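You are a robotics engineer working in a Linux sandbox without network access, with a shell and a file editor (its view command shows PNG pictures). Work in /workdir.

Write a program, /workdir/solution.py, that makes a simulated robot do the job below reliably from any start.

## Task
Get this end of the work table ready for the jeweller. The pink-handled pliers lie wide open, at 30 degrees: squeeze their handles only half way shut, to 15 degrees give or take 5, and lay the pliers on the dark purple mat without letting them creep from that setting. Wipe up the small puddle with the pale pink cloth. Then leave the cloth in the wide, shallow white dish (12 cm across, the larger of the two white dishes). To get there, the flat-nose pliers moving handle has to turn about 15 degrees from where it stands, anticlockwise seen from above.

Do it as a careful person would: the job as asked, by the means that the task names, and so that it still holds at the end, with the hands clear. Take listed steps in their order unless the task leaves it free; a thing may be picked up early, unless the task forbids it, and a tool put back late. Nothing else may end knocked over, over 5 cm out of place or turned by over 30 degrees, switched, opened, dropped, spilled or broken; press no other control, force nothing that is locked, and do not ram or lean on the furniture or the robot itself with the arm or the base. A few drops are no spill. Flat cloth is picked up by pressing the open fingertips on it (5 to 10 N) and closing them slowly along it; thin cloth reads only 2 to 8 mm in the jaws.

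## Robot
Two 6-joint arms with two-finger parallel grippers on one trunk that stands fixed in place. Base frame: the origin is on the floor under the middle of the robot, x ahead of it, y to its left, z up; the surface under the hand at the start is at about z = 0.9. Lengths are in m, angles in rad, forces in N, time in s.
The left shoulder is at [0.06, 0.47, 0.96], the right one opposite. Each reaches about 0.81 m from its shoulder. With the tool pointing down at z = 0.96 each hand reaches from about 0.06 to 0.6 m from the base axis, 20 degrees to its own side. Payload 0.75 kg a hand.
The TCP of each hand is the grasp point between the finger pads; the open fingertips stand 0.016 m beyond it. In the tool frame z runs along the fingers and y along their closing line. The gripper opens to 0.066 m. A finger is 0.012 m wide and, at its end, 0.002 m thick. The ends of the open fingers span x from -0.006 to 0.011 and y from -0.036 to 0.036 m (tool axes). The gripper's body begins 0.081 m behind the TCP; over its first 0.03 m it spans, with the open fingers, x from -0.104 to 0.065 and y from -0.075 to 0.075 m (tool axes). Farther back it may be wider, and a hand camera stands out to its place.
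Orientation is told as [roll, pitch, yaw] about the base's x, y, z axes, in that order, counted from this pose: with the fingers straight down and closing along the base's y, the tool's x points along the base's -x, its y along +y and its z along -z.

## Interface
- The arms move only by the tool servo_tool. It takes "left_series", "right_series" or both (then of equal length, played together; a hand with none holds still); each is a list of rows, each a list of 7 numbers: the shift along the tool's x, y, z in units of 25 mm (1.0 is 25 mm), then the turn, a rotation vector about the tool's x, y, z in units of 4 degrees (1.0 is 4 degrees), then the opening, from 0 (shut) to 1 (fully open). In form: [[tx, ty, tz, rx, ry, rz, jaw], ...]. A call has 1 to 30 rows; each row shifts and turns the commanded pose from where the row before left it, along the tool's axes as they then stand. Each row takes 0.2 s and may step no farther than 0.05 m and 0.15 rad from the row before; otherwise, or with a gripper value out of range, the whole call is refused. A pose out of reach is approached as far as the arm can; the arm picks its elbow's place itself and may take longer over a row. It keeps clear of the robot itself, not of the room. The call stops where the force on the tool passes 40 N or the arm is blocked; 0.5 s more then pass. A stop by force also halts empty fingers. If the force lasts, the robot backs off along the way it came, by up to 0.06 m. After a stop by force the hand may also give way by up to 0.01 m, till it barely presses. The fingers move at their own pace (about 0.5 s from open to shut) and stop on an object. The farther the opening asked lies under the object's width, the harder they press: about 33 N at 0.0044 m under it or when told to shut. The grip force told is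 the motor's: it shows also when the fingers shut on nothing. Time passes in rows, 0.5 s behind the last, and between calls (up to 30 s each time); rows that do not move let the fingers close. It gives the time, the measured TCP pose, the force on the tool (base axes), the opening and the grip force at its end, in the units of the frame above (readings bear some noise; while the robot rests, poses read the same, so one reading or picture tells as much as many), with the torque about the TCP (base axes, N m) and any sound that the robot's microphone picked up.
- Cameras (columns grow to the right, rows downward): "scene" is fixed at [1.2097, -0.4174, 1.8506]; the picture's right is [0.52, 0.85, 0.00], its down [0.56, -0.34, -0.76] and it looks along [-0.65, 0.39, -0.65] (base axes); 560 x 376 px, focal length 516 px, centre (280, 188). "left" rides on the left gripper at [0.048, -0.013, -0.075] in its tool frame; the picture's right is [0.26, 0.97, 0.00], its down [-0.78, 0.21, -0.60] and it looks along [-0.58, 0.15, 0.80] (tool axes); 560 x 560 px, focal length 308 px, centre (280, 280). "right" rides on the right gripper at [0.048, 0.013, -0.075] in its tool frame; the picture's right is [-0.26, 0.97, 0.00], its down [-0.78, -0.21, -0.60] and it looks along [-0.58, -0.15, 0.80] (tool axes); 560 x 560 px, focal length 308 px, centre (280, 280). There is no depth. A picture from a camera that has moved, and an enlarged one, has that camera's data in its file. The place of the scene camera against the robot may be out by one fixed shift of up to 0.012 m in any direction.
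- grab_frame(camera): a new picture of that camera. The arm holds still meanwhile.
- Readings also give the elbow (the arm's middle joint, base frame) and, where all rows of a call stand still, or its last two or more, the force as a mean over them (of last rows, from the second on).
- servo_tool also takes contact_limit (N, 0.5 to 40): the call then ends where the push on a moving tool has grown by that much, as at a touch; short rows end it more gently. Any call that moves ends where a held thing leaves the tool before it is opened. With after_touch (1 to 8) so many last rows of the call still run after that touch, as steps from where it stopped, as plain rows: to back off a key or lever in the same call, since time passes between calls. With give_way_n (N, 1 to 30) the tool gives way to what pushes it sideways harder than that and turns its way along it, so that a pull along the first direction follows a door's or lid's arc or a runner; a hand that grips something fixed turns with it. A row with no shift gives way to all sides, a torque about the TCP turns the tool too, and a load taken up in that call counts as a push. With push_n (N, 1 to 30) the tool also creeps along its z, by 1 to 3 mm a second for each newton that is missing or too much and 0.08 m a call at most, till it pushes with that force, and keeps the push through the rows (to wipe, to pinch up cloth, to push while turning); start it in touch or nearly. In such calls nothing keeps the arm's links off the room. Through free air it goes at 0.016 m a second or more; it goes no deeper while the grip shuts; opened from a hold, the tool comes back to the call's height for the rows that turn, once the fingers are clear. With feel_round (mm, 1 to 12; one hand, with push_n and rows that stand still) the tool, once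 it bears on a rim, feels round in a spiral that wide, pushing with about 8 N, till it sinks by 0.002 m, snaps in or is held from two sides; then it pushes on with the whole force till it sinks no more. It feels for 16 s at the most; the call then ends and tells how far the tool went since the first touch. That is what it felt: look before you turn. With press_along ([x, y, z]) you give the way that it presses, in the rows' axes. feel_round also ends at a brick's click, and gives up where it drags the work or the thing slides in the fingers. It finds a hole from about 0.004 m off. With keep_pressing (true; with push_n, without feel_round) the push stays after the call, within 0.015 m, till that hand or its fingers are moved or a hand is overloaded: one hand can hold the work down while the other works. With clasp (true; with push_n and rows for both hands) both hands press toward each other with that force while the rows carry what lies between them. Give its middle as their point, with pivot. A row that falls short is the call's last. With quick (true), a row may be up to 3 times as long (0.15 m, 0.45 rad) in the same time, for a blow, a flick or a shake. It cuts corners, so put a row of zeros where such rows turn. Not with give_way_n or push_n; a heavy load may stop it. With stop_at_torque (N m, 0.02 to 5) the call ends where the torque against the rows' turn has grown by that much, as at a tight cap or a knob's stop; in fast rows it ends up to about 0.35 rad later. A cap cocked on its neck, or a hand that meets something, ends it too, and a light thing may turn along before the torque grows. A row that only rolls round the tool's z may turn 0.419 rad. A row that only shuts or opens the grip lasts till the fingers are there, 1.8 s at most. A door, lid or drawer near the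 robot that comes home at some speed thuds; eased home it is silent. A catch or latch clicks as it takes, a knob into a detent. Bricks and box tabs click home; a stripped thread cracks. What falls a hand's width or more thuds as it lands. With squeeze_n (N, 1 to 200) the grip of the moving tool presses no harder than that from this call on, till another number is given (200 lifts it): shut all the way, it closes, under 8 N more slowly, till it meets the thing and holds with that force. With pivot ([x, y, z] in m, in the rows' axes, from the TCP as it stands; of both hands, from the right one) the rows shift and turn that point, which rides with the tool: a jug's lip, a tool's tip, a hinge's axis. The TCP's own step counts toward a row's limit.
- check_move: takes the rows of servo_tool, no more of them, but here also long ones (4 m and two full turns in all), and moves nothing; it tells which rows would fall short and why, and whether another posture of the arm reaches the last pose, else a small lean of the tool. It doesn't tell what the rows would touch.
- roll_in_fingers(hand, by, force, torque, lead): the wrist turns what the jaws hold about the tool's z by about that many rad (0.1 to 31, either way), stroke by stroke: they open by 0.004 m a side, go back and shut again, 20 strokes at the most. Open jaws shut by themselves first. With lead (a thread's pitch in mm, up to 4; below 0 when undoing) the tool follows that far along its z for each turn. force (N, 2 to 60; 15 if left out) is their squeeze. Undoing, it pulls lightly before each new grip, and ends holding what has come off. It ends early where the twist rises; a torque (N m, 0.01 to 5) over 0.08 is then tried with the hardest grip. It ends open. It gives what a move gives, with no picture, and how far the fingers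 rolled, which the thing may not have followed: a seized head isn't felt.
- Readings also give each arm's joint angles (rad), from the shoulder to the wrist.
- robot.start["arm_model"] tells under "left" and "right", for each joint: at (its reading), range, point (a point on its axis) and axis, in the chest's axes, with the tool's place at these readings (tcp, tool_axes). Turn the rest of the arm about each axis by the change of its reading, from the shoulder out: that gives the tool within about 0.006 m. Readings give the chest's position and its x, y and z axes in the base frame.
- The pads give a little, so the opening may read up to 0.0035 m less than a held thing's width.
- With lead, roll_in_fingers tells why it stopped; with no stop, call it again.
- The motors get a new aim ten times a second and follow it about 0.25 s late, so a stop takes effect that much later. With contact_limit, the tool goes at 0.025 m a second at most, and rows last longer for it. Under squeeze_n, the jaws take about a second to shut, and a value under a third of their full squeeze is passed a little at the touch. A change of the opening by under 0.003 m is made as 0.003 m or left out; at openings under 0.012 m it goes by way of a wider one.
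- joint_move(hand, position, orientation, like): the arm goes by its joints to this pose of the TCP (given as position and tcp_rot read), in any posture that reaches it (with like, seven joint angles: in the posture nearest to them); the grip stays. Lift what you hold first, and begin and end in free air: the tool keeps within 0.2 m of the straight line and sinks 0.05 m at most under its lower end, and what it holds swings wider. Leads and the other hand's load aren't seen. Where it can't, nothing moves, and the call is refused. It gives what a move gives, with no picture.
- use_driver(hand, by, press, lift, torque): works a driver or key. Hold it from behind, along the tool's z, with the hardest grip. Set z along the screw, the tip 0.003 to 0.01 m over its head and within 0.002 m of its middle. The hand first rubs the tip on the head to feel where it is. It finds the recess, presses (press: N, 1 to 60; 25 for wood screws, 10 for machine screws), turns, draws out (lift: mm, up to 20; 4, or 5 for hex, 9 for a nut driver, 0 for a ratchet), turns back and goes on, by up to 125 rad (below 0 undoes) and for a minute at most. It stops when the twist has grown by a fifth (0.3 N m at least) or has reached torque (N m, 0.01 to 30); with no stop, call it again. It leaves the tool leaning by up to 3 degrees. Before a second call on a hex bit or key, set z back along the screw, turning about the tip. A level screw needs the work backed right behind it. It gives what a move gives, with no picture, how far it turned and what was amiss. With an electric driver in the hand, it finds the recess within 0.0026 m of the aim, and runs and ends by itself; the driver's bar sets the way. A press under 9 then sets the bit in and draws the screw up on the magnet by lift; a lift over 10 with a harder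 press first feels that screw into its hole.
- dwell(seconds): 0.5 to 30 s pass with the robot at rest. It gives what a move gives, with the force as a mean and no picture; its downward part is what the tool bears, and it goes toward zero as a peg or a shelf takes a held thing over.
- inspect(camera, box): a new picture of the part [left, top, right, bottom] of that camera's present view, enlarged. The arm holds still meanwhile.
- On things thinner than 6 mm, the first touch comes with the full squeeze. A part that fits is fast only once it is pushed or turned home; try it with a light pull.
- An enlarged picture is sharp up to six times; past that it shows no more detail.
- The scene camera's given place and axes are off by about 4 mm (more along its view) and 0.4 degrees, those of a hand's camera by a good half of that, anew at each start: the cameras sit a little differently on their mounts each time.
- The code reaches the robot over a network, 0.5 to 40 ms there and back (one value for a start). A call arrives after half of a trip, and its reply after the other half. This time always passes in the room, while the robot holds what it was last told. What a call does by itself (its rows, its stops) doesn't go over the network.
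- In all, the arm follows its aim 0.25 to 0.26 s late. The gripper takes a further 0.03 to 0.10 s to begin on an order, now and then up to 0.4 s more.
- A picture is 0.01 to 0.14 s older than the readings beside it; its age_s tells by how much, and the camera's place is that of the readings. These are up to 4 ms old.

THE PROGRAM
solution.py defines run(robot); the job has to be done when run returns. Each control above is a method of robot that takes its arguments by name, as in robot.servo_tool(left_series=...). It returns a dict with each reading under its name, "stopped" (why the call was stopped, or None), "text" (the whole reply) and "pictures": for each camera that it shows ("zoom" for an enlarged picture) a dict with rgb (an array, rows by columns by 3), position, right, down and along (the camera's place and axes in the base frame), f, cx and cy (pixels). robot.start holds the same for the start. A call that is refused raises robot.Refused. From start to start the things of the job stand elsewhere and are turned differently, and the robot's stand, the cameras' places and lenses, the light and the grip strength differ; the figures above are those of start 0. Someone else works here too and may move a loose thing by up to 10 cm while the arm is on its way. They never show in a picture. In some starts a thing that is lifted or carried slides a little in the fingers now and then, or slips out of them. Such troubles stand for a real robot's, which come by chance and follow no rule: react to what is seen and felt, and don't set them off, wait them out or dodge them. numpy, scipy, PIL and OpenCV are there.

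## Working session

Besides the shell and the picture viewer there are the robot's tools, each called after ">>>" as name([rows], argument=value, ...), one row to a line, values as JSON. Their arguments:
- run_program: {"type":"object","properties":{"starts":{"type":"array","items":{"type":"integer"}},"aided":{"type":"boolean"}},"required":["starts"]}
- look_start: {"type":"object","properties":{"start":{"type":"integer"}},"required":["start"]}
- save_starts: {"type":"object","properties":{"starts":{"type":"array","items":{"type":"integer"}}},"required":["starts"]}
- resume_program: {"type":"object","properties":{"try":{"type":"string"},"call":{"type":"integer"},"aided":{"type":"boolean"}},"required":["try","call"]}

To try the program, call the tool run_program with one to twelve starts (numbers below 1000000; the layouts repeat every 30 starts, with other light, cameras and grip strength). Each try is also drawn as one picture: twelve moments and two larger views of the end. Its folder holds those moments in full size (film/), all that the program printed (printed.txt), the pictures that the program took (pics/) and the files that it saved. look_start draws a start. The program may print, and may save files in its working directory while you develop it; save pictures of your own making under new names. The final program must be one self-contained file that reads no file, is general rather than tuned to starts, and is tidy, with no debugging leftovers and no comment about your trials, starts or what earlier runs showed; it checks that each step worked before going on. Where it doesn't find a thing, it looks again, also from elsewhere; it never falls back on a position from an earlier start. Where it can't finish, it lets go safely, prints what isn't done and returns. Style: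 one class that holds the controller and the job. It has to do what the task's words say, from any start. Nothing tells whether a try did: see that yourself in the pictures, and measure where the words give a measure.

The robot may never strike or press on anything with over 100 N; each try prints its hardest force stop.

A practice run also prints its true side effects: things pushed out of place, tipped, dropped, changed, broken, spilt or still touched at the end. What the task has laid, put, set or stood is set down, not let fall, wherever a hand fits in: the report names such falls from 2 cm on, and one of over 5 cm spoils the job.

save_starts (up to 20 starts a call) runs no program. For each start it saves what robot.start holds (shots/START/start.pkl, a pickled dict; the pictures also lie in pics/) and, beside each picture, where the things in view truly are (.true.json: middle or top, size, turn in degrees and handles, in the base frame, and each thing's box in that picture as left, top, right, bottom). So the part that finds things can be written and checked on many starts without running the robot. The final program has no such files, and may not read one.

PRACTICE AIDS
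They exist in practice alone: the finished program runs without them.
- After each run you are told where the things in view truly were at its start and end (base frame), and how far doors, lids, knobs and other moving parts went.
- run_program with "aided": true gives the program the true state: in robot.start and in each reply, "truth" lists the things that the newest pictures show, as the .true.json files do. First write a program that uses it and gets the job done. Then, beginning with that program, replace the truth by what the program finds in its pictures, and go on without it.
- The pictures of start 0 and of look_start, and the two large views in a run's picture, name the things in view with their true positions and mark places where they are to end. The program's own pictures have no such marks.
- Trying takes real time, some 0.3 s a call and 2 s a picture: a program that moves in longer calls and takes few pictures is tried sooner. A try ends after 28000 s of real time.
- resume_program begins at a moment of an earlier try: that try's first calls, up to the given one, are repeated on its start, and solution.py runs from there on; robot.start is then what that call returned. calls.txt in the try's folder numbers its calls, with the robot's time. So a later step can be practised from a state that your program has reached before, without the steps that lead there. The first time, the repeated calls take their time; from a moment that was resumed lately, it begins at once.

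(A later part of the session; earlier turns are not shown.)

```bash
cd /workdir && ls && wc -l src/*.py && cat src/a_head.py
```

```text
__pycache__
devbase.py
exp.py
exp_pliers.py
lg.sh
mk.sh
pics
pud.pkl
reg.py
res.py
runs
shots
solution.py
src
start0
t1.py
t10.py
t11.py
t12.py
t13.py
t14.py
t15.py
t16.py
t17.py
t18.py
t19.py
t2.py
t20.py
t21.py
t22.py
t23.py
t24.py
t25.py
t3.py
t4.py
t5.py
t6.py
t7.py
t8.py
t9.py
util.py
v
  587 src/a_head.py
  383 src/b_core.py
  242 src/c_pliers.py
  167 src/d_cloth.py
   55 src/dev.py
   30 src/e_job.py
 1464 total
"""Half shut the pliers and lay them on the mat, wipe up the puddle, leave the cloth in the dish.

All places are kept in the frame of a table map made from the scene camera. The hands' cameras are
matched to that map, which tells how far each hand truly stands from where its motors say it is.
"""
import heapq

import cv2
import numpy as np
from scipy import ndimage
from scipy.spatial.transform import Rotation

TABLE = 0.9
AREA = (0.2, 0.86, -0.56, 0.6)          # the part of the table plane that is searched: x and y limits
REACH = (0.7, 0.36)                     # no hand can work on the table beyond this x or y
UP = np.array([0.0, 0.0, 1.0])
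WOOD = np.array([215.0, 185.0, 140.0], np.float32)   # every picture is balanced to this wood colour

# The robot.
HANDS = ('left', 'right')
DOWN = np.diag([-1.0, 1.0, -1.0])
OPENING = 0.066
JAW_STEP = 0.0031                       # the least change of the opening that the fingers follow
TIP = 0.016                             # fingertips beyond the TCP
PAD = np.array([0.002, 0.0, 0.011])     # middle of the part of the pads that meets a grip lying on the table
PAD_EDGE = np.array([0.008, 0.0, 0.012])   # its edge on the camera's side
STRETCH = 0.59                          # shoulder to wrist, at most
# Balls (x, y, z, radius) that hold the gripper, in the tool's frame.
HAND_BALLS = np.array([[0, 0.045, -0.105, 0.04], [0, -0.045, -0.105, 0.04], [0.035, 0.04, -0.095, 0.033],
                       [0.035, -0.04, -0.095, 0.033], [-0.075, 0, -0.105, 0.035], [-0.06, 0, -0.145, 0.035],
                       [0.008, 0.04, -0.05, 0.028], [0.008, -0.04, -0.05, 0.028], [0, 0, -0.155, 0.045]])

# The pliers: the middle line of one grip when they are shut, from the pivot toward the grip's end.
GRIP_LINE = np.array([[18.5, 8.4], [30.0, 13.8], [44.0, 19.3], [58.0, 21.4], [87.6, 22.2]]) / 1000
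GRIP_HALF_WIDTH = 0.0043
HOLD = np.array([0.0447, 0.0165, 0.232])   # the middle of a grip's bend, and the bearing at which it lies between the pads
PLIERS_HALF_HEIGHT = 0.005
HALF_SHUT = np.radians(15)
CARRY = 0.033                           # how high over the table they are carried

MAT = np.array([0.13, 0.10, 0.004])
CLOTH = 0.147
HANG = 0.125                            # height of the fingertips at which the pinched cloth hangs clear of the dish
DROPS = 30                              # so many wet points, 2 mm apart, are no more than a few drops
DISH_RADIUS, DISH_HEIGHT = 0.061, 0.021

# The ring press, from the foot of its ram: its blue boxes (base, column, head) and rods of balls that hold all of it.
PRESS_BOXES = np.array([[[-0.05, -0.055, 0], [0.05, 0.1, 0.018]], [[-0.018, 0.052, 0], [0.018, 0.092, 0.185]],
                        [[-0.019, -0.02, 0.125], [0.019, 0.09, 0.185]]])
PRESS_RODS = np.array([[[0, 0.072, 0.02, 0.028], [0, 0.072, 0.165, 0.028]], [[0, 0, 0.02, 0.03], [0, 0, 0.165, 0.028]],
                       [[0.03, 0.025, 0.162, 0.012], [0.03, -0.063, 0.405, 0.016]]])


def other(hand):
    return HANDS[1 - HANDS.index(hand)]


def turn(vector):
    return Rotation.from_rotvec(vector).as_matrix()


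def rotvec(matrix):
    return Rotation.from_matrix(matrix).as_rotvec()


def wrap(angle):
    return (angle + np.pi) % (2 * np.pi) - np.pi


def heading(angle):
    return np.array([np.cos(angle), np.sin(angle), 0.0])


def bearing(vector):
    return float(np.arctan2(vector[1], vector[0]))


def unit(vector):
    return vector / (np.linalg.norm(vector, axis=-1, keepdims=True) + 1e-12)


def at_height(point, z):
    return np.array([point[0], point[1], z])


def aim(yaw, lean=0.0, toward=0.0):
    """Tool axes: pointing down and turned by yaw, then with the fingertips swung toward a bearing."""
    return turn(lean * heading(toward - np.pi / 2)) @ turn(yaw * UP) @ DOWN


def swing_and_yaw(axes):
    """The lean (a level rotation vector) and the yaw that make up these tool axes."""
    side = np.cross(-UP, axes[:, 2])
    swing = unit(side) * np.arctan2(np.linalg.norm(side), -axes[2, 2])
    return swing, bearing(-(turn(-swing) @ axes)[:, 0])


def project(view, points):
    """Pixel coordinates (pixel middles are whole numbers) and depth of points in a view."""
    local = (np.asarray(points, float) - view['position']) @ view['axes']
    depth = local[..., 2]
    return local[..., :2] / np.maximum(depth, 1e-3)[..., None] * view['f'] + view['centre'], depth


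def onto_plane(view, pixels, z):
    """Where the rays of these pixels meet the level plane at height z."""
    flat = (np.asarray(pixels, float) - view['centre']) / view['f']
    rays = np.concatenate([flat, np.ones_like(flat[..., :1])], -1) @ view['axes'].T
    return view['position'] + rays * ((z - view['position'][2]) / np.minimum(rays[..., 2:], -1e-3))


def plane_grid(limits, cell, z):
    xs, ys = np.arange(limits[0], limits[1], cell), np.arange(limits[2], limits[3], cell)
    x, y = np.meshgrid(xs, ys, indexing='ij')
    return np.stack([x, y, np.full_like(x, z)], -1)


def around(point, reach):
    return (point[0] - reach, point[0] + reach, point[1] - reach, point[1] + reach)


def from_above(view, grid, steepness=0.3):
    """The view resampled on a level grid, and where that is really seen (not hidden by the black robot)."""
    pixels, depth = project(view, grid)
    height, width = view['image'].shape[:2]
    u, v = (np.clip(pixels[..., k], -9, 2000).astype(np.float32) for k in (0, 1))
    seen = (depth > 0.02) & (u > 1) & (u < width - 2) & (v > 1) & (v < height - 2)
    seen &= cv2.remap(view['hidden'], u, v, cv2.INTER_NEAREST) == 0
    seen &= unit(view['position'] - grid)[..., 2] > steepness
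    return cv2.remap(view['image'], u, v, cv2.INTER_LINEAR) * seen[..., None], seen


def blur(values, sigma, mask=None):
    """Gaussian blur; with a mask, the mean of the masked values only."""
    values = values.astype(np.float32)
    if mask is None:
        return cv2.GaussianBlur(values, (0, 0), sigma)
    weight = mask.astype(np.float32)
    total = cv2.GaussianBlur(weight, (0, 0), sigma) + 1e-6
    if values.ndim == 3:
        weight, total = weight[..., None], total[..., None]
    return cv2.GaussianBlur(values * weight, (0, 0), sigma) / total


def grow(mask, cells):
    """Widen a mask by so many cells, or narrow it if the number is negative."""
    disc = cv2.getStructuringElement(cv2.MORPH_ELLIPSE, (2 * abs(cells) + 1,) * 2)
    return (cv2.dilate if cells > 0 else cv2.erode)(mask.astype(np.uint8), disc) > 0


def pattern(image, seen):
    """The fine pattern of a picture of the table, free of its brightness and contrast."""
    r, g, b = cv2.split(np.log(image + 8))
    layers = cv2.merge([(r + g + b) / 3, 2 * (r - b), 2 * g - r - b])
    band = blur(layers, 1.5, seen) - blur(layers, 4.5, seen)
    strength = np.sqrt(blur((band ** 2).sum(2), 6, seen) + 0.006 ** 2)
    return band * (seen / strength)[..., None].astype(np.float32)


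def grip_lines(pliers):
    """The middle lines of the two grips for pliers given as (x, y, z, bearing of the grips, opening)."""
    lines = []
    for side in (1, -1):
        line = np.c_[GRIP_LINE * [1, side], np.zeros(len(GRIP_LINE))]
        lines.append(pliers[:3] + line @ turn((pliers[3] + side * pliers[4] / 2) * UP).T)
    return lines


def tube(line):
    """An eight-sided tube as thick as a grip along a level line, as a list of convex pieces."""
    angles = np.arange(8)[:, None] * np.pi / 4 + np.pi / 8
    wide, high = np.array([GRIP_HALF_WIDTH, PLIERS_HALF_HEIGHT]) / np.cos(np.pi / 8)
    across = np.cross(UP, unit(np.gradient(line, axis=0)))
    rings = [p + wide * np.cos(angles) * a + high * np.sin(angles) * UP for p, a in zip(line, across)]
    return [np.vstack(pair) for pair in zip(rings, rings[1:])]


def grip_solids(pliers):
    return [piece for line in grip_lines(pliers) for piece in tube(line)]


def shank_solids(pliers):
    return [piece for line in grip_lines(pliers) for piece in tube(np.array([pliers[:3], line[0]]))]


def outline(view, solids, corner, shape):
    """How much of each pixel in a window of the view these convex solids cover."""
    canvas = np.zeros((shape[0] * 3, shape[1] * 3), np.uint8)
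    for solid in solids:
        pixels = np.clip((project(view, solid)[0] - corner) * 3 + 1, -9000, 9000)
        cv2.fillConvexPoly(canvas, cv2.convexHull(np.round(pixels * 16).astype(np.int32)), 255, cv2.LINE_8, 4)
    return cv2.resize(canvas, shape[::-1], interpolation=cv2.INTER_AREA).astype(np.float32) / 255


def fit_outline(view, cover, seen, solids_of, guess, spread, blurs):
    """Adjust the parameters of a shape till its outline matches a soft mask; gives them and the overlap."""
    pixels = project(view, np.vstack(solids_of(guess)))[0]
    margin = int(4 * blurs[0] + 6)
    low = np.clip(pixels.min(0) - margin, 0, cover.shape[::-1]).astype(int)
    high = np.clip(pixels.max(0) + margin, 0, cover.shape[::-1]).astype(int)
    if (high - low).min() < 12:
        return guess, 0.0
    cover, seen = (a[low[1]:high[1], low[0]:high[0]] for a in (cover, seen))
    nudges = np.diag(spread) / 15
    state = np.array(guess, float)

    def drawn(parameters):
        return outline(view, solids_of(parameters), low, cover.shape) * seen

    for sigma in blurs:
        for _ in range(3):
            miss = blur(cover * seen - drawn(state), sigma).ravel()
            slopes = np.stack([blur(drawn(state + d) - drawn(state - d), sigma).ravel() * 7.5 for d in nudges], 1)
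            step = np.linalg.solve(slopes.T @ slopes + 0.3 * np.eye(len(state)),
                                   slopes.T @ miss - 0.3 * (state - guess) / spread)
            state += np.clip(step, -1, 1) * spread
    model = drawn(state)
    near = grow(model > 0.3, 4) & seen
    return state, float(np.minimum(model, cover)[near].sum() / (np.maximum(model, cover)[near].sum() + 20))


def make_view(picture, area=AREA):
    """A picture with its camera, balanced on the wood's colour, and the part of the table plane to search in it."""
    axes = np.stack([picture[name] for name in ('right', 'down', 'along')], 1)
    view = {'position': np.array(picture['position'], float), 'axes': turn(rotvec(axes)), 'f': picture['f'],
            'centre': np.array([picture['cx'], picture['cy']]) - 0.5, 'area': area}
    image = cv2.GaussianBlur(picture['rgb'].astype(np.float32), (0, 0), 0.7)
    rows, columns = np.mgrid[0:image.shape[0]:4, 0:image.shape[1]:4]
    x, y, _ = np.moveaxis(onto_plane(view, np.stack([columns, rows], -1), TABLE), -1, 0)
    colours = image[::4, ::4][(x > area[0]) & (x < area[1]) & (y > area[2]) & (y < area[3])]
    r, g, b = colours.T
    woody = colours[(r > 1.17 * b) & (g > 1.07 * b) & (r >= g) & (r > 90)]
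    if len(woody) > 100:
        image *= WOOD / np.median(woody, 0)
    view['image'] = image
    view['hidden'] = grow(grow(image.max(2) < 58, -1), 5).astype(np.uint8)
    return view


def pinkness(image):
    """Red over green, as on the grips; red things with no blue in them don't count."""
    r, g, b = cv2.split(image)
    return np.where(b > 0.9 * g, r - g, np.minimum(r - g, 35))


def find_pliers(view, base=TABLE, guess=None):
    """The pliers in a view, or None: their pose (x, y, z, bearing of the grips, opening), how much farther off
    they are by their size than the view's pose says, how well they fit and what share of them shows."""
    z = base + PLIERS_HALF_HEIGHT
    if guess is None:
        cell, half = 0.002, 50
        grid = plane_grid(view['area'], cell, z)
        image, seen = from_above(view, grid)
        pink = np.clip((pinkness(image) - 50) / 30, 0, 1)
        evidence = np.pad((pink - 0.3) * seen, half).astype(np.float32)
        best = 25
        for opening in np.radians([0, 10, 20, 30]):
            for angle in np.radians(np.arange(0, 360, 8)):
                shape = np.zeros((2 * half + 1,) * 2, np.float32)
                for line in grip_lines(np.array([0, 0, 0, angle, opening])):
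                    cv2.polylines(shape, [np.round(line[:, 1::-1] / cell + half).astype(np.int32)], False, 1, 3)
                _, score, _, (j, i) = cv2.minMaxLoc(cv2.matchTemplate(evidence, shape, cv2.TM_CCORR))
                if score > best:
                    best, guess = score, np.r_[grid[i, j], angle, opening]
        if guess is None:
            return None
    pink = pinkness(view['image'])
    covered = outline(view, grip_solids(guess), np.zeros(2), pink.shape) > 0.5
    if covered.sum() < 20:
        return None
    level = max(np.percentile(pink[grow(covered, 4)], 90), 70)
    cover = np.clip((pink - (level + 30) / 2) / (0.6 * (level - 30)) + 0.5, 0, 1)
    sight = guess[:3] - view['position']
    per_mm = view['f'] / np.linalg.norm(sight) / 1000

    def pliers_of(state):
        return np.r_[view['position'] + (at_height(state, z) - view['position']) * state[2], state[3:]]

    state, seen = np.r_[guess[:2], 1.0, guess[3:]], view['hidden'] == 0
    for blurs in ([max(1.0, 3 * per_mm), max(0.8, 1.5 * per_mm)], [max(0.7, 0.7 * per_mm)]):
        state, overlap = fit_outline(view, cover, seen, lambda s: grip_solids(pliers_of(s)), state,
                                     np.array([0.006, 0.006, 0.04, 0.15, 0.15]), blurs)
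        # Seen from the jaws' side, the steel shanks hide the near ends of the grips.
        if (pliers_of(state)[:3] - view['position']) @ heading(state[3]) > 0:
            seen = seen & (outline(view, shank_solids(pliers_of(state)), np.zeros(2), pink.shape) < 0.5)
    pixels = project(view, np.vstack([np.linspace(line[:-1], line[1:], 5).reshape(-1, 3)
                                      for line in grip_lines(pliers_of(state))]))[0]
    shown = ndimage.map_coordinates((view['hidden'] == 0).astype(float), pixels.T[::-1], order=0).reshape(2, -1)
    if overlap < 0.62 or shown.mean(1).min() < 0.2 or not -0.12 < state[4] < 0.65 or abs(state[2] - 1) > 0.2:
        return None
    return {'pose': np.r_[state[:2], z, state[3:]], 'scale': state[2], 'overlap': overlap, 'shown': shown.mean()}


def shifted(view, rotation, shift):
    return dict(view, axes=turn(rotation) @ view['axes'], position=view['position'] + shift)


def match_to_map(view, scene_views, search):
    """Correct a hand camera's pose so that its picture lies on the scene camera's; gives it and the likeness."""
    prior = view
    height = view['position'][2] - TABLE
    middle = view['position'] + at_height(view['axes'][:, 2], 0) * height * 0.8
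    total, likeness = np.zeros(6), 0.0
    finest = float(np.clip(height / 130, 0.0011, 0.002))
    for cell, rounds in ((0.004, 7), ((0.004 * finest) ** 0.5, 5), (finest, 4)):
        grid = plane_grid(around(middle, 1.15 * height + search), cell, TABLE)
        chart, charted = np.zeros(grid.shape, np.float32), np.zeros(grid.shape[:2], bool)
        for scene in scene_views:
            image, seen = from_above(scene, grid)
            chart[seen] = image[seen]
            charted |= seen
        charted &= grow(chart[..., 0] - chart[..., 2] > 45, int(0.02 / cell))
        known = pattern(chart, charted)
        known_slopes = np.gradient(known, cell, axis=(0, 1))
        smooth = dict(view, image=blur(view['image'], 0.35 * cell * view['f'] / height))
        if cell == 0.004:
            span = int(search / cell)
            scores = cv2.matchTemplate(np.pad(known, ((span, span), (span, span), (0, 0))),
                                       pattern(*from_above(smooth, grid)), cv2.TM_CCORR)
            total[3:5] = (np.array(np.unravel_index(scores.argmax(), scores.shape)) - span) * cell
        for _ in range(rounds):
            smooth = shifted(dict(prior, image=smooth['image']), total[:3], total[3:])
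            image, seen = from_above(smooth, grid)
            both = grow(seen & charted, -3)
            if both.sum() < 200:
                return prior, 0.0
            own = pattern(image, seen)
            agree, own_power, known_power = cv2.split(blur(
                cv2.merge([(own * known).sum(2), (own ** 2).sum(2), (known ** 2).sum(2)]), 7, both))
            likeness = np.clip(agree / np.sqrt(own_power * known_power + 1e-6), 0, 1)[both]
            rays = grid[both] - smooth['position']
            weight = likeness * unit(rays)[:, 2] ** 2
            # How a seen point slides on the table as the camera turns and shifts.
            moves = np.stack([np.cross(axis, rays) for axis in np.eye(3)]
                             + [np.broadcast_to(axis, rays.shape) for axis in np.eye(3)], -1)
            slides = moves[:, :2] - (rays[:, :2] / rays[:, 2:])[..., None] * moves[:, 2:]
            slopes = np.stack([(a + b)[both] / 2 for a, b in zip(np.gradient(own, cell, axis=(0, 1)), known_slopes)], -1)
            jacobian = ((slopes @ slides) * weight[:, None, None]).reshape(-1, 6)
            miss = ((own - known)[both] * weight[:, None]).ravel()
            pull = np.array([300.0] * 3 + [3000.0] * 3)
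            total += 1.3 * np.linalg.solve(jacobian.T @ jacobian + np.diag(pull), jacobian.T @ miss - pull * total)
    return shifted(prior, total[:3], total[3:]), float(np.average(likeness, weights=unit(rays)[:, 2] ** 4))


def mount_error(view, width):
    """How far a hand's camera (posed in the tool's frame) is from its given place, told by the open fingertips."""
    rows, columns = np.nonzero(view['image'].max(2) < 95)
    dark = np.c_[columns, rows]
    slopes, misses = [], []
    for side in (-1, 1):
        tip = np.array([0.008, side * (width / 2 + 0.0013), 0.015])
        expected = project(view, tip)[0]
        slope = (project(view, tip + 0.001 * np.eye(3))[0] - expected).T
        near = dark[np.linalg.norm(dark - expected, axis=1) < 30]
        if len(near) < 100:
            return None
        found = near[np.argsort(near @ slope @ [1, 0, 1])[-20:]].mean(0)
        if np.linalg.norm(found - expected) > 22:
            return None
        slopes.append(slope)
        misses.append(found - expected)
    return -np.linalg.lstsq(np.vstack(slopes), np.concatenate(misses), rcond=None)[0] / 1000


def span_across_grips(opening, along):
    """How wide the pliers are across their grips, so far behind the pivot."""
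    line = grip_lines(np.array([0, 0, 0, 0, opening]))[0]
    edge = line + GRIP_HALF_WIDTH * np.cross(UP, unit(np.gradient(line, axis=0)))
    return 2 * float(np.interp(along, edge[:, 0], edge[:, 1]))


def box(low, high):
    return np.array([[x, y, z] for x in (low[0], high[0]) for y in (low[1], high[1]) for z in (low[2], high[2])])


def blobs(mask):
    """The connected parts of a mask, the largest first."""
    labels, count = ndimage.label(mask)
    sizes = ndimage.sum(mask, labels, range(1, count + 1))
    return [labels == index + 1 for index in np.argsort(sizes)[::-1][:8]]


def tints(image):
    """Red over green and blue over green, which shade leaves nearly alone."""
    r, g, b = cv2.split(image + 4)
    return r / g, b / g


def cloth_colour(image):
    red, blue = tints(image)
    return (red > 1.07) & (red < 1.4) & (blue > 0.94) & (blue < 1.03 * red) & (image[..., 1] > 60)


def spread_out(view, mask, z, cell=0.002):
    """A mask of a view laid on the level plane at height z, cleared of specks; also its grid and what is seen."""
    grid = plane_grid(view['area'], cell, z)
    flat, seen = from_above(dict(view, image=cv2.merge([mask.astype(np.float32)] * 3)), grid)
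    return grow(grow(flat[..., 0] > 0.5, -2), 2), grid, seen


def blurs_for(view, point):
    per_mm = view['f'] / np.linalg.norm(view['position'] - point) / 1000
    return [max(1.5, 5 * per_mm), max(0.8, 1.5 * per_mm)]


def find_mat(view, guess=None):
    """The mat as (x, y, z of its top, bearing of its long side), or None. With a guess, a part of it is enough."""
    red, blue = tints(view['image'])
    sure = (blue > 1.22) & (blue > 1.08 * red) & (red > 1.0)
    purple = np.clip((blue - 1.03) / 0.3 + 0.5, 0, 1) * grow(sure, 3)
    flat, grid, _ = spread_out(view, sure, TABLE + MAT[2])
    parts = blobs(grow(grow(flat, 6), -6))
    share = parts[0].sum() * 0.002 ** 2 / (MAT[0] * MAT[1]) if parts else 0.0
    if not (0.6 if guess is None else 0.2) < share < 1.5:
        return None
    (x, y), _, angle = cv2.minAreaRect(grid[parts[0]][:, :2].astype(np.float32))
    if guess is None:
        starts = [[x, y, np.radians(angle + quarter)] for quarter in (0, 90)]
    else:
        starts = [guess[[0, 1, 3]]] + [[x, y, guess[3] + turned] for turned in (0, 0.6, -0.6)]
    blurs = blurs_for(view, [x, y, TABLE])
    steel = (purple < 0.5) & (red - blue < 0.1) & grow(sure, int(2 * blurs[0]))
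    seen = (view['hidden'] == 0) & ~grow(pinkness(view['image']) > 60, 2) & ~steel
    slab = box(-MAT / 2, MAT / 2)
    best, mat = 0.75, None
    for state in np.array(starts):
        for sigmas in ([1.5 * blurs[0]], blurs):
            state, overlap = fit_outline(view, purple, seen,
                                         lambda s: [at_height(s, TABLE + MAT[2] / 2) + slab @ turn(s[2] * UP).T],
                                         state, np.array([0.012, 0.012, 0.15]), sigmas)
        fit = np.array([state[0], state[1], TABLE + MAT[2], state[2]])
        score = overlap * (inside_mat(fit, grid[parts[0]]) > -0.004).mean()
        if score > best:
            best, mat = score + 0.02, fit
        if best > 0.95:
            break
    return mat


def find_cloth(view, base=TABLE):
    """The cloth in a view, or None: its middle, its outline on the table and what share of its edge shows."""
    mask, z = cloth_colour(view['image']), base
    for _ in range(2):
        flat, grid, seen = spread_out(view, mask, z)
        parts = blobs(grow(grow(flat, 6), -6))
        if not parts or parts[0].sum() * 0.002 ** 2 < 0.07 * CLOTH ** 2:
            return None
        hull = cv2.convexHull(grid[parts[0]][:, :2].astype(np.float32))
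        moments = cv2.moments(hull)
        # The less table it covers, the higher it is heaped.
        z = base + 0.025 * np.clip(1.3 - 1.5 * moments['m00'] / CLOTH ** 2, 0, 1)
    edge = grow(parts[0], 3) & ~parts[0]
    return {'middle': np.array([moments['m10'] / moments['m00'], moments['m01'] / moments['m00'], base]),
            'outline': hull[:, 0], 'shown': seen[edge].mean(), 'height': 2 * (z - base)}


def cloth_overlap(view, cloth):
    """How well a view agrees with the outline that the cloth had in an earlier one."""
    flat, grid, seen = spread_out(view, cloth_colour(view['image']), cloth['middle'][2] + cloth['height'] / 2)
    corners = np.round((cloth['outline'] - grid[0, 0, :2])[:, ::-1] / 0.002).astype(np.int32)
    expected = cv2.fillConvexPoly(np.zeros(flat.shape, np.uint8), corners, 1) > 0
    return (flat & expected).sum() / (((flat | expected) & seen).sum() + 1)


def wetness(view, limits):
    """Points of the table, how much darker and less yellow than the wood round them they look, and which are bare.
    The grain, which is darker and more yellow, cancels out."""
    grid = plane_grid(limits, 0.002, TABLE)
    image, seen = from_above(view, grid)
    red, blue = tints(image)
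    woody = seen & (red > 1.03) & (red < 1.3) & (blue > 0.66) & (blue < 0.92)
    glints = seen & (image[..., 1] > WOOD[1]) & (red < 1.1) & (blue > 0.8) & (blue < 1.02)
    glints &= ~grow(grow(glints & ~woody, -4), 8)
    bare = grow(woody | glints, -4)
    level = np.log(blue) - 0.4 * np.log(image[..., 1] + 4)
    dry = bare & ~grow(level - blur(level, 20, bare) > 0.03, 2)
    return grid, blur(np.minimum(level - blur(level, 12, dry), 0.12), 1.0, bare) * bare, bare


def find_puddle(view):
    """The points of the table that the puddle covers, or None. Unlike a shadow, it has dry wood round most of it."""
    near, far, right, left = view['area']
    grid, wet, bare = wetness(view, (near + 0.05, min(far, REACH[0]), right + 0.05, min(left, REACH[1])))
    best, points = 0.38, None
    for part in blobs(grow(grow(grow(wet > 0.045, 3), -8), 5)):
        dry = (bare & (wet < 0.03))[grow(part, 7) & ~grow(part, 3)].mean()
        area = part.sum() * 0.002 ** 2
        score = dry * min(1.0, area / 0.0018) ** 2 * (area < 0.008) * ((wet[part] > 0.04) & (wet[part] < 0.119)).mean()
        if score > best:
            best, points = score, grid[part]
    return points


def find_drops(view, middle):
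    """The points that are still wet round a place on the table; None if the place doesn't show well."""
    grid, wet, bare = wetness(view, around(middle, 0.15))
    distance = np.linalg.norm(grid - middle, axis=-1)
    if bare[distance < 0.04].mean() < 0.85:
        return None
    return grid[grow(grow(wet > 0.045, -1), 1) & (distance < 0.08)]


def dish_solid(x, y, scale=1.0):
    ring = np.array([heading(angle) for angle in np.arange(24) * np.pi / 12]) * DISH_RADIUS * scale
    return [x, y, TABLE] + np.vstack([ring + DISH_HEIGHT * UP, 0.65 * ring])


def find_dish(view, near=None):
    """The middle of the wide white dish's bottom, or None. The cloth may hide all but its rim."""
    red, blue = tints(view['image'])
    white = (red < 1.09) & (blue > 0.85) & (blue < 1.08) & (view['image'][..., 1] > 70)
    view = dict(view, hidden=view['hidden'] | grow(grow(cloth_colour(view['image']), -2), 6))
    flat, grid, seen = spread_out(view, white, TABLE + DISH_HEIGHT, 0.002)
    radii = np.hypot(*np.mgrid[-42:43, -42:43]) * 0.002 / DISH_RADIUS
    rim, outside = (cv2.filter2D(np.where(flat, 1.0, -1.0) * seen, -1, ring / ring.sum(), borderType=cv2.BORDER_CONSTANT)
                    for ring in (abs(radii - 0.8) < 0.15, abs(radii - 1.22) < 0.12))
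    scores = (rim - outside) * (rim > 0.15) * (grid[..., 0] < REACH[0] + 0.03)
    if near is not None:
        scores *= np.linalg.norm((grid - near)[..., :2], axis=-1) < 0.125
    best, dish = 0.88, None
    for _ in range(3):
        spot = grid[np.unravel_index(scores.argmax(), scores.shape)]
        if scores.max() < 0.6:
            break
        scores *= np.linalg.norm(grid - spot, axis=-1) > 0.06
        state, overlap = fit_outline(view, white.astype(np.float32), view['hidden'] == 0, lambda s: [dish_solid(*s)],
                                     np.r_[spot[:2], 1.0], np.array([0.01, 0.01, 0.06]), blurs_for(view, spot))
        if overlap > best and abs(state[2] - 1) < 0.12 and np.linalg.norm(state[:2] - spot[:2]) < 0.015:
            best, dish = overlap, np.array([state[0], state[1], TABLE + 0.004])
    return dish


def cloth_in_dish(view, dish):
    """Whether the cloth shows in the dish, with hardly any of it hanging over the rim."""
    cloth = find_cloth(view, dish[2])
    if cloth is None or np.linalg.norm(cloth['middle'] - dish) > 0.035:
        return False
    solid = dish_solid(*dish[:2], 1.1)
    room = outline(view, [np.vstack([solid, solid[24:] + 0.06 * UP])], np.zeros(2), view['hidden'].shape) > 0.5
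    parts = [part for part in blobs(grow(grow(cloth_colour(view['image']), -1), 1)) if (part & room).any()]
    return bool(parts) and room[np.any(parts, axis=0)].mean() > 0.92


def find_press(view):
    """The foot of the ram of the blue press, the one tall thing near the work, which stands square; or None."""
    red, blue = tints(view['image'])
    cover = ((blue > 1.45 * red) & (red < 1.0)).astype(np.float32)
    inner = np.vstack([box(*np.linspace(low, high, 7)[[k, -1 - k]]) for low, high in PRESS_BOXES for k in (1, 2)])
    spots = plane_grid(view['area'], 0.008, TABLE).reshape(-1, 1, 3)
    pixels, depth = project(view, spots + inner)
    u, v = (np.clip(pixels[..., k], -9, 2000).astype(np.float32) for k in (0, 1))
    scores = (cv2.remap(blur(cover, 2), u, v, cv2.INTER_LINEAR) * (depth > 0.05)).mean(1)
    if scores.max() < 0.42:
        return None
    spot = spots[scores.argmax(), 0]
    state, overlap = fit_outline(view, cover, (cover > 0) | (view['hidden'] == 0) & (abs(red - blue) > 0.15),
                                 lambda s: [at_height(s, TABLE) + box(*limits) for limits in PRESS_BOXES],
                                 spot[:2], np.array([0.012, 0.012]), blurs_for(view, spot))
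    return at_height(state, TABLE) if overlap > 0.55 else None


def find_table(view):
    """The area to search, cut back to the table's near edge and its right end, with a margin for what overhangs."""
    red, blue = tints(view['image'])
    flat, grid, _ = spread_out(view, (red > 1.07) & (blue < 0.84), TABLE, 0.004)
    x, y, _ = grid[blobs(flat)[0]].T
    return x.min() - 0.04, AREA[1], y.min() - 0.04, AREA[3]


def find_room(view, shoulders):
    """A bare place for the heaped cloth that both arms reach as easily as may be."""
    red, blue = tints(view['image'])
    bare, grid, _ = spread_out(view, (red > 1.03) & (blue > 0.66) & (blue < 0.88) | grow(cloth_colour(view['image']), 3),
                               TABLE)
    room = ndimage.distance_transform_edt(np.pad(bare, 1))[1:-1, 1:-1] * 0.002
    cost = np.max([np.linalg.norm(grid - shoulder, axis=-1) for shoulder in shoulders], 0) + 4 * np.maximum(0.08 - room, 0)
    return grid[np.unravel_index(cost.argmin(), cost.shape)]


def inside_mat(mat, points):
    """How far points lie inside the mat's edge (below zero: outside)."""
    local = (np.asarray(points)[..., :3] - mat[:3]) @ turn(mat[3] * UP)
    return (MAT[:2] / 2 - np.abs(local[..., :2])).min(-1)


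def pliers_middle(pliers):
    return pliers[:3] + 0.022 * heading(pliers[3])
```

```bash
cd /workdir && cat src/b_core.py
```

```text
class Job:
    """The controller and the job."""

    def __init__(self, robot):
        self.robot = robot
        self.state = dict(robot.start)
        self.command = {hand: self.reading(hand) for hand in HANDS}
        self.jaw = {hand: min(OPENING, self.state[hand + '_gripper_width']) for hand in HANDS}
        self.error = {hand: (np.eye(3), np.zeros(3)) for hand in HANDS}     # true pose against the reading
        self.located = set()
        self.mount = {}
        self.area = AREA
        self.map = [make_view(robot.start['pictures']['scene'])]
        self.obstacles = np.zeros((0, 4))
        self.pliers = self.mat = self.cloth = self.puddle = self.dish = self.room = None
        self.shoulder, self.links = {}, {}
        for hand in HANDS:
            model = robot.start['arm_model'][hand]
            points = np.array([model['point'][1], model['point'][3], model['point'][5], model['tcp']])
            self.shoulder[hand] = np.array(self.state['chest position']) + points[0]
            self.links[hand] = np.linalg.norm(np.diff(points, axis=0), axis=1)

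    # ---- readings and motion

    def note(self, reply):
        self.state.update(reply)
        return reply

    def reading(self, hand):
        return (np.array(self.state[hand + '_position']),
                Rotation.from_euler('xyz', self.state[hand + '_tcp_rot']).as_matrix() @ DOWN)

    def width(self, hand):
        return self.state[hand + '_gripper_width']

    def pose(self, hand):
        """Where the hand truly is, in the map's frame."""
        (position, axes), (rotation, shift) = self.reading(hand), self.error[hand]
        return position + shift, rotation @ axes

    def for_motors(self, hand, position, axes):
        rotation, shift = self.error[hand]
        return position - shift, rotation.T @ axes

    def outward(self, hand, position):
        return bearing(position - self.shoulder[hand])

    def between(self, hand, start, end, step):
        """Poses on a straight way whose turn stays within the wrist's range."""
        swings, yaws = [], []
        for position, axes in (start, end):
            swing, yaw = swing_and_yaw(axes)
            outward = self.outward(hand, position - self.links[hand][2] * axes[:, 2])
            swings.append(swing)
            yaws.append(outward + wrap(yaw - outward))
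        angle = abs(yaws[1] - yaws[0]) + np.linalg.norm(swings[1] - swings[0])
        count = int(max(1, np.ceil(np.linalg.norm(end[0] - start[0]) / step), np.ceil(angle / min(0.14, 5 * step))))
        return [(start[0] + (end[0] - start[0]) * t,
                 turn(swings[0] + (swings[1] - swings[0]) * t) @ turn((yaws[0] + (yaws[1] - yaws[0]) * t) * UP) @ DOWN)
                for t in np.arange(1, count + 1) / count]

    def play(self, hand, poses, jaws=None, **options):
        """Command these poses (as the motors count them) one row each; gives why it stopped, if it did."""
        jaws = [self.jaw[hand]] * len(poses) if jaws is None else jaws
        for first in range(0, len(poses), 30):
            rows = []
            for (position, axes), jaw in zip(poses[first:first + 30], jaws[first:first + 30]):
                last, last_axes = self.command[hand]
                rows.append([*(last_axes.T @ (position - last) / 0.025).tolist(),
                             *(np.degrees(rotvec(last_axes.T @ axes)) / 4).tolist(),
                             float(np.clip(jaw / OPENING, 0, 1))])
                self.command[hand], self.jaw[hand] = (position, axes), jaw
            stopped = self.note(self.robot.servo_tool(**{hand + '_series': rows}, **options))['stopped']
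            astray = np.linalg.norm(self.command[hand][0] - self.reading(hand)[0]) > 0.03
            if stopped or astray or 'push_n' in options:
                self.command[hand] = self.reading(hand)
            if stopped:
                return stopped
        return None

    def go(self, hand, position, axes, step=0.03, **options):
        return self.play(hand, self.between(hand, self.command[hand], self.for_motors(hand, position, axes), step),
                         **options)

    def nudge(self, hand, shift, rotation=np.eye(3), step=0.02, **options):
        """Move the command by so much, whatever the arm's lag."""
        position, axes = self.command[hand]
        return self.play(hand, self.between(hand, (position, axes), (position + shift, rotation @ axes), step),
                         **options)

    def settle(self, hand, position, axes, within=0.0015):
        """Work off what the soft joints leave of a move."""
        for _ in range(4):
            now, now_axes = self.pose(hand)
            shift, rotation = position - now, rotvec(axes @ now_axes.T)
            if np.linalg.norm(shift * [1, 1, 0.25]) < within and np.linalg.norm(rotation) < 10 * within:
                return
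            self.nudge(hand, shift * [0.9, 0.9, 0.7], turn(0.8 * rotation))

    def set_jaw(self, hand, opening, rows=1, **options):
        jaws = list(np.linspace(self.jaw[hand], opening, rows + 1)[1:])
        return self.play(hand, [self.command[hand]] * rows, jaws, **options)

    def ease_jaw(self, hand, opening):
        """Move the fingers in the shortest steps they can make, so that they push a light thing but don't kick it."""
        steps = max(1, int(abs(opening - self.jaw[hand]) / JAW_STEP))
        jaws = list(np.repeat(np.linspace(self.jaw[hand], opening, steps + 1)[1:], 3))
        return self.play(hand, [self.command[hand]] * len(jaws), jaws)

    def glide(self, hand, position, axes):
        """Go to a pose at the same height and lean in short stretches, making up after each for the joints' sag."""
        start, goal = self.reading(hand), self.for_motors(hand, position, axes)
        way = self.between(hand, start, goal, 0.011)
        turns = np.unwrap([swing_and_yaw(a)[1] for _, a in [start] + way])
        poses = [(p, self.error[hand][0].T @ turn((t - turns[-1]) * UP) @ axes) for (p, _), t in zip(way, turns[1:])]
        for first in range(0, len(poses), 4):
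            lag = self.command[hand][0][2] - self.reading(hand)[0][2]
            stopped = self.play(hand, [(p + np.clip(lag, 0.008, 0.025) * UP, a) for p, a in poses[first:first + 4]])
            show(self, hand, 'glide')
            if stopped:
                return stopped
        return None

    def pushing(self, hand, force):
        """The options of a move during which the hand bears straight down with this force."""
        return {'push_n': force, 'press_along': (self.command[hand][1].T @ -UP).tolist()}

    def slide(self, hand, points, force, step=0.008):
        """Draw the fingertips over the table through these points, bearing down on it."""
        position, axes = self.pose(hand)
        way = np.vstack([position + TIP * axes[:, 2], *points]) * [1, 1, 0]
        shifts = [p - way[0] for a, b in zip(way, way[1:])
                  for p in np.linspace(a, b, 2 + int(np.linalg.norm(b - a) / step))[1:]]
        for part in np.array_split(np.diff([np.zeros(3)] + shifts, axis=0), len(shifts) // 30 + 1):
            position, axes = self.command[hand]
            if self.play(hand, [(position + shift, axes) for shift in np.cumsum(part, 0)], **self.pushing(hand, force)):
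                return False
        return True

    # ---- planning

    def arm_balls(self, hand, position, axes):
        """Balls that hold the arm at a pose (as the motors count it), its stretch, and the wrist's bend and twist."""
        upper, fore, tool = self.links[hand]
        shoulder, wrist = self.shoulder[hand], position - tool * axes[:, 2]
        stretch = np.linalg.norm(wrist - shoulder)
        along = (wrist - shoulder) / stretch
        foot = (upper ** 2 - fore ** 2 + stretch ** 2) / (2 * stretch)
        elbow = shoulder + foot * along + np.sqrt(max(upper ** 2 - foot ** 2, 0)) * unit(UP - along * along[2])
        forearm = unit(wrist - elbow)
        hinge = np.cross(forearm, axes[:, 2])
        links = np.vstack([np.linspace(shoulder, elbow, 5), np.linspace(elbow, wrist, 8)])
        balls = np.vstack([np.c_[links, np.full(len(links), 0.045)],
                           np.c_[position + HAND_BALLS[:, :3] @ axes.T, HAND_BALLS[:, 3]]])
        return balls, stretch, np.arccos(np.clip(forearm @ axes[:, 2], -1, 1)), np.arctan2(hinge @ axes[:, 0], hinge @ axes[:, 1])

    def clearance(self, hand, balls):
        """The gap between an arm and the tall things on the table."""
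        if not len(self.obstacles):
            return 1.0
        gaps = np.linalg.norm(balls[:, None, :3] + self.error[hand][1] - self.obstacles[:, :3], axis=2)
        return float((gaps - balls[:, 3:] - self.obstacles[:, 3]).min())

    def strain(self, hand, position, axes):
        """How awkward a true pose is for an arm; infinite where it can't or mustn't go."""
        position, axes = self.for_motors(hand, position, axes)
        balls, stretch, bend, twist = self.arm_balls(hand, position, axes)
        gap = self.clearance(hand, balls)
        yaw = wrap(swing_and_yaw(axes)[1] - self.outward(hand, balls[12, :3]))
        if (not 0.2 < stretch <= STRETCH or not 0.35 < bend < 2.1 or max(abs(twist), abs(yaw)) > 2.95 or gap < 0.02
                or (balls[13:, 2] - balls[13:, 3]).min() < TABLE + 0.012):
            return np.inf
        return 12 * max(0.0, stretch - 0.565) + 12 * max(0.0, 0.06 - gap) + max(0.0, abs(twist) - 2.8)

    def within_reach(self, hand, position, axes):
        """The position, drawn toward the shoulder as far as the arm's length asks."""
        inward = -heading(self.outward(hand, position))
        for _ in range(60):
            if self.arm_balls(hand, *self.for_motors(hand, position, axes))[1] <= STRETCH - 0.003:
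                break
            position = position + 0.003 * inward
        return position

    def stance(self, hand, points, grip=TIP * UP, most=40, yaw=None):
        """The cost and the tool axes with which a point of the tool gets to all these points most easily."""
        outward = self.outward(hand, np.mean(points, 0))
        best = np.inf, None
        for lean in np.radians(np.arange(0, most + 1, 4)):
            for side in np.radians([0, 15, -15, 30, -30, 45, -45, 65, -65]):
                for twist in ([0] if yaw is None else [0, 0.25, -0.25]):
                    cost = lean + 0.1 * abs(side) + abs(twist)
                    axes = aim(outward + side if yaw is None else yaw + twist, lean, outward + side)
                    for point in points:
                        if cost < best[0]:
                            cost += self.strain(hand, point - axes @ grip, axes) / len(points)
                    if cost < best[0]:
                        best = cost, axes
        return best

    def tucked(self, hand, outward, height=0.2):
        return at_height(self.shoulder[hand] + 0.22 * heading(outward), TABLE + height), aim(outward)

    def waypoints(self, hand, ends):
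        """Poses in free air from which a way between these two ends may be made up."""
        poses = []
        for position, axes in ends:
            outward = self.outward(hand, position - self.links[hand][2] * axes[:, 2])
            height = max(position[2], TABLE + 0.1)
            poses += [(self.within_reach(hand, at_height(position + 0.06 * heading(outward + side), height), axes), axes)
                      for side in np.radians([90, -90, 135, -135, 180])]
            poses += [(at_height(self.shoulder[hand] + reach * heading(outward + side), TABLE + 0.18), aim(outward + side))
                      for reach in (0.22, 0.34, 0.46) for side in (0, -0.25, 0.25)]
        return poses

    def travel(self, hand, position, axes, step=0.035):
        """Go to a pose in free air by a short way that passes no tall thing; a load stays over the table if it can."""
        def gap(pose):
            return self.clearance(hand, self.arm_balls(hand, *pose)[0])

        def length(a, b):
            astray = not self.holds_nothing(hand) and b[0][0] < self.area[0] + 0.07
            return np.linalg.norm(b[0] - a[0]) + 0.1 * np.linalg.norm(rotvec(b[1] @ a[1].T)) + 0.03 + 0.5 * astray

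        ends = [self.command[hand], self.for_motors(hand, position, axes)]
        for wanted in (0.04, 0.025, 0.012):
            allowed = min(wanted, gap(ends[0]) - 0.003, gap(ends[1]) - 0.003)
            queue, stops, reached = [(0.0, 0.0, [0, 1])], ends[:], set()
            while queue:
                _, gone, way = heapq.heappop(queue)
                if way[-1] in reached:
                    continue
                if all(gap(pose) >= allowed for pose in self.between(hand, stops[way[-2]], stops[way[-1]], 0.02)):
                    if way[-1] == 1:
                        self.log('travel', hand, way, wanted, round(allowed, 3))
                        return self.play(hand, [pose for a, b in zip(way, way[1:])
                                                for pose in self.between(hand, stops[a], stops[b], step)])
                    reached.add(way[-1])
                elif len(stops) == 2:
                    stops += [pose for pose in self.waypoints(hand, ends) if gap(pose) > allowed]
                    way = [0]
                else:
                    continue
                for index in range(1, len(stops)):
                    farther = gone + length(stops[way[-1]], stops[index])
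                    heapq.heappush(queue, (farther + length(stops[index], ends[1]) * (index > 1), farther, way + [index]))
        raise RuntimeError(f'there is no clear way for the {hand} hand')

    def holds_nothing(self, hand):
        return self.jaw[hand] > 0 or self.width(hand) < 0.0008

    def park(self, hand):
        """Draw an arm in to where it hides least of the table from the scene camera."""
        camera = self.map[0]['position']
        rays = unit(plane_grid((0.3, 0.7, -0.35, 0.45), 0.04, TABLE).reshape(-1, 3) - camera)
        options = []
        for away in np.radians([10, 25, 40, 55, -5]):
            pose = self.tucked(hand, away * np.sign(self.shoulder[hand][1]))
            balls = self.arm_balls(hand, *pose)[0]
            gaps = np.linalg.norm(np.cross(balls[:, None, :3] - camera, rays), axis=2)
            options.append(((gaps < balls[:, 3:] + 0.01).any(0).sum(), pose))
        position, axes = min(options, key=lambda option: option[0])[1]
        if np.linalg.norm(self.command[hand][0] - position) > 0.02:
            self.rise(hand, 0.08)
            if not len(self.obstacles):
                self.play(hand, self.between(hand, self.command[hand],
                                             self.tucked(hand, self.outward(hand, self.command[hand][0])), 0.035))
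            rotation, shift = self.error[hand]
            self.travel(hand, position + shift, rotation @ axes)

    def rise(self, hand, height):
        """Draw the hand up till its TCP is about so high over the table."""
        position, axes = self.pose(hand)
        if position[2] < TABLE + height - 0.01:
            goal = at_height(position, TABLE + height + 0.01)
            self.go(hand, self.within_reach(hand, goal, axes), axes, step=0.015)

    def touch_down(self, hand, surface, force=3.0):
        """Let the hand sink till it bears on a surface at this height; tells whether it got there."""
        for _ in range(5):
            position, axes = self.pose(hand)
            gap = position[2] + TIP * axes[2, 2] - surface
            self.play(hand, [self.command[hand]] * int(np.clip(3 + gap / 0.0013, 4, 30)), **self.pushing(hand, force))
            sunk = position[2] - self.pose(hand)[0][2]
            self.log('touch: gap', round(gap * 1000, 1), 'sunk', round(sunk * 1000, 1), self.state[hand + '_ft_force'])
            if sunk < 0.0008 and gap < 0.02:
                break
        return gap - sunk < 0.006

    # ---- pictures

    def scene_view(self, point=None, reach=0.1):
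        """A new picture from the scene camera, enlarged round a point if one is given."""
        if point is None:
            return make_view(self.note(self.robot.grab_frame(camera='scene'))['pictures']['scene'], self.area)
        whole = self.map[0]
        corners = project(whole, [point + [a * reach, b * reach, 0] for a in (-1, 1) for b in (-1, 1)])[0]
        size = np.array(whole['image'].shape[1::-1])
        low = np.clip(corners.min(0), 0, size - 40)
        high = np.clip(corners.max(0), low + 40, size)
        reply = self.note(self.robot.inspect(camera='scene', box=[int(v) for v in (*low, *high)]))
        return make_view(reply['pictures']['zoom'], self.area)

    def hand_view(self, hand):
        """A new picture from a hand's camera, posed by the readings and the known errors."""
        view = make_view(self.note(self.robot.grab_frame(camera=hand))['pictures'][hand], self.area)
        position, axes = self.reading(hand)
        view.update(position=axes.T @ (view['position'] - position), axes=axes.T @ view['axes'])
        if hand not in self.mount and self.width(hand) > 0.04:
            shift = mount_error(view, self.width(hand))
            if shift is not None:
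                self.mount[hand] = shift
        position, axes = self.pose(hand)
        return dict(view, position=position + axes @ (view['position'] + self.mount.get(hand, 0.0)),
                    axes=axes @ view['axes'])

    def correct(self, hand, view, better):
        """Take the better pose of a hand's camera as a measure of that hand's error."""
        position, axes = self.pose(hand)
        rotation = better['axes'] @ view['axes'].T
        read_position, read_axes = self.reading(hand)
        self.error[hand] = (rotation @ axes @ read_axes.T,
                            better['position'] + rotation @ (position - view['position']) - read_position)

    def look(self, hand):
        """A hand's picture, matched to the map where that gives a sure and plausible match."""
        view = self.hand_view(hand)
        height = view['position'][2] - TABLE
        ahead = onto_plane(view, view['centre'] * [1, 0.7], TABLE)
        self.map[2:] = self.map[2:][-2:] + [self.scene_view(at_height(ahead, TABLE), min(0.04 + height, 0.25))]
        better, likeness = match_to_map(view, self.map, 0.024 if hand in self.located else 0.056)
        before = self.error[hand]
        self.correct(hand, view, better)
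        rotation, shift = self.error[hand]
        sure = likeness > 0.56 and np.linalg.norm(rotvec(rotation)) < 0.16 and (abs(shift) < [0.045, 0.045, 0.02]).all()
        if hand in self.located and likeness < 0.7:
            sure = sure and np.linalg.norm(rotvec(rotation @ before[0].T)) < 0.08 and np.linalg.norm(shift - before[1]) < 0.018
        self.log('look', hand, round(likeness, 2), sure, 'error', np.degrees(rotvec(rotation)), shift * 1000)
        if not sure:
            self.error[hand] = before
            return view
        self.located.add(hand)
        return better

    def viewpoint(self, hand, point, distance, yaw=None):
        """A pose, at about this yaw if one is given, whose camera sees a point over and between the fingertips."""
        for farther in (0.0, 0.05, 0.12):
            sight = np.array([0.035 - 0.4 * (distance + farther), 0, distance + farther])
            axes = self.stance(hand, [point], sight, 48, yaw)[1]
            if axes is not None:
                return point - axes @ sight, axes
        raise RuntimeError(f'the {hand} hand cannot get a view of {np.round(point[:2], 2)}')

    def nearer_hand(self, point):
        return min(HANDS, key=lambda hand: np.linalg.norm(point[:3] - self.shoulder[hand]))

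    def views(self, near):
        """Ever more pictures: from the scene camera, then with the free arms out of its way, then from their hands."""
        free = [hand for hand in HANDS if self.holds_nothing(hand)]
        for moved in ([], free):
            for hand in moved:
                self.park(hand)
            if near is not None:
                yield self.scene_view(at_height(near, TABLE), 0.17)
            yield self.scene_view()
        points = [[x, y, TABLE] for x in (0.4, 0.56) for y in (-0.28, -0.1, 0.08, 0.26)]
        for point in np.array(points if near is None else [at_height(near, TABLE)] + points):
            hand = self.nearer_hand(point)
            if hand in free:
                self.park(other(hand))
                self.set_jaw(hand, OPENING)
                self.rise(hand, 0.08)
                self.travel(hand, *self.viewpoint(hand, point, 0.2))
                yield self.look(hand)

    def seek(self, name, finder, near=None):
        for view in self.views(near):
            found = finder(view)
            if found is not None:
                return found
        raise RuntimeError(f'the {name} cannot be found')
```

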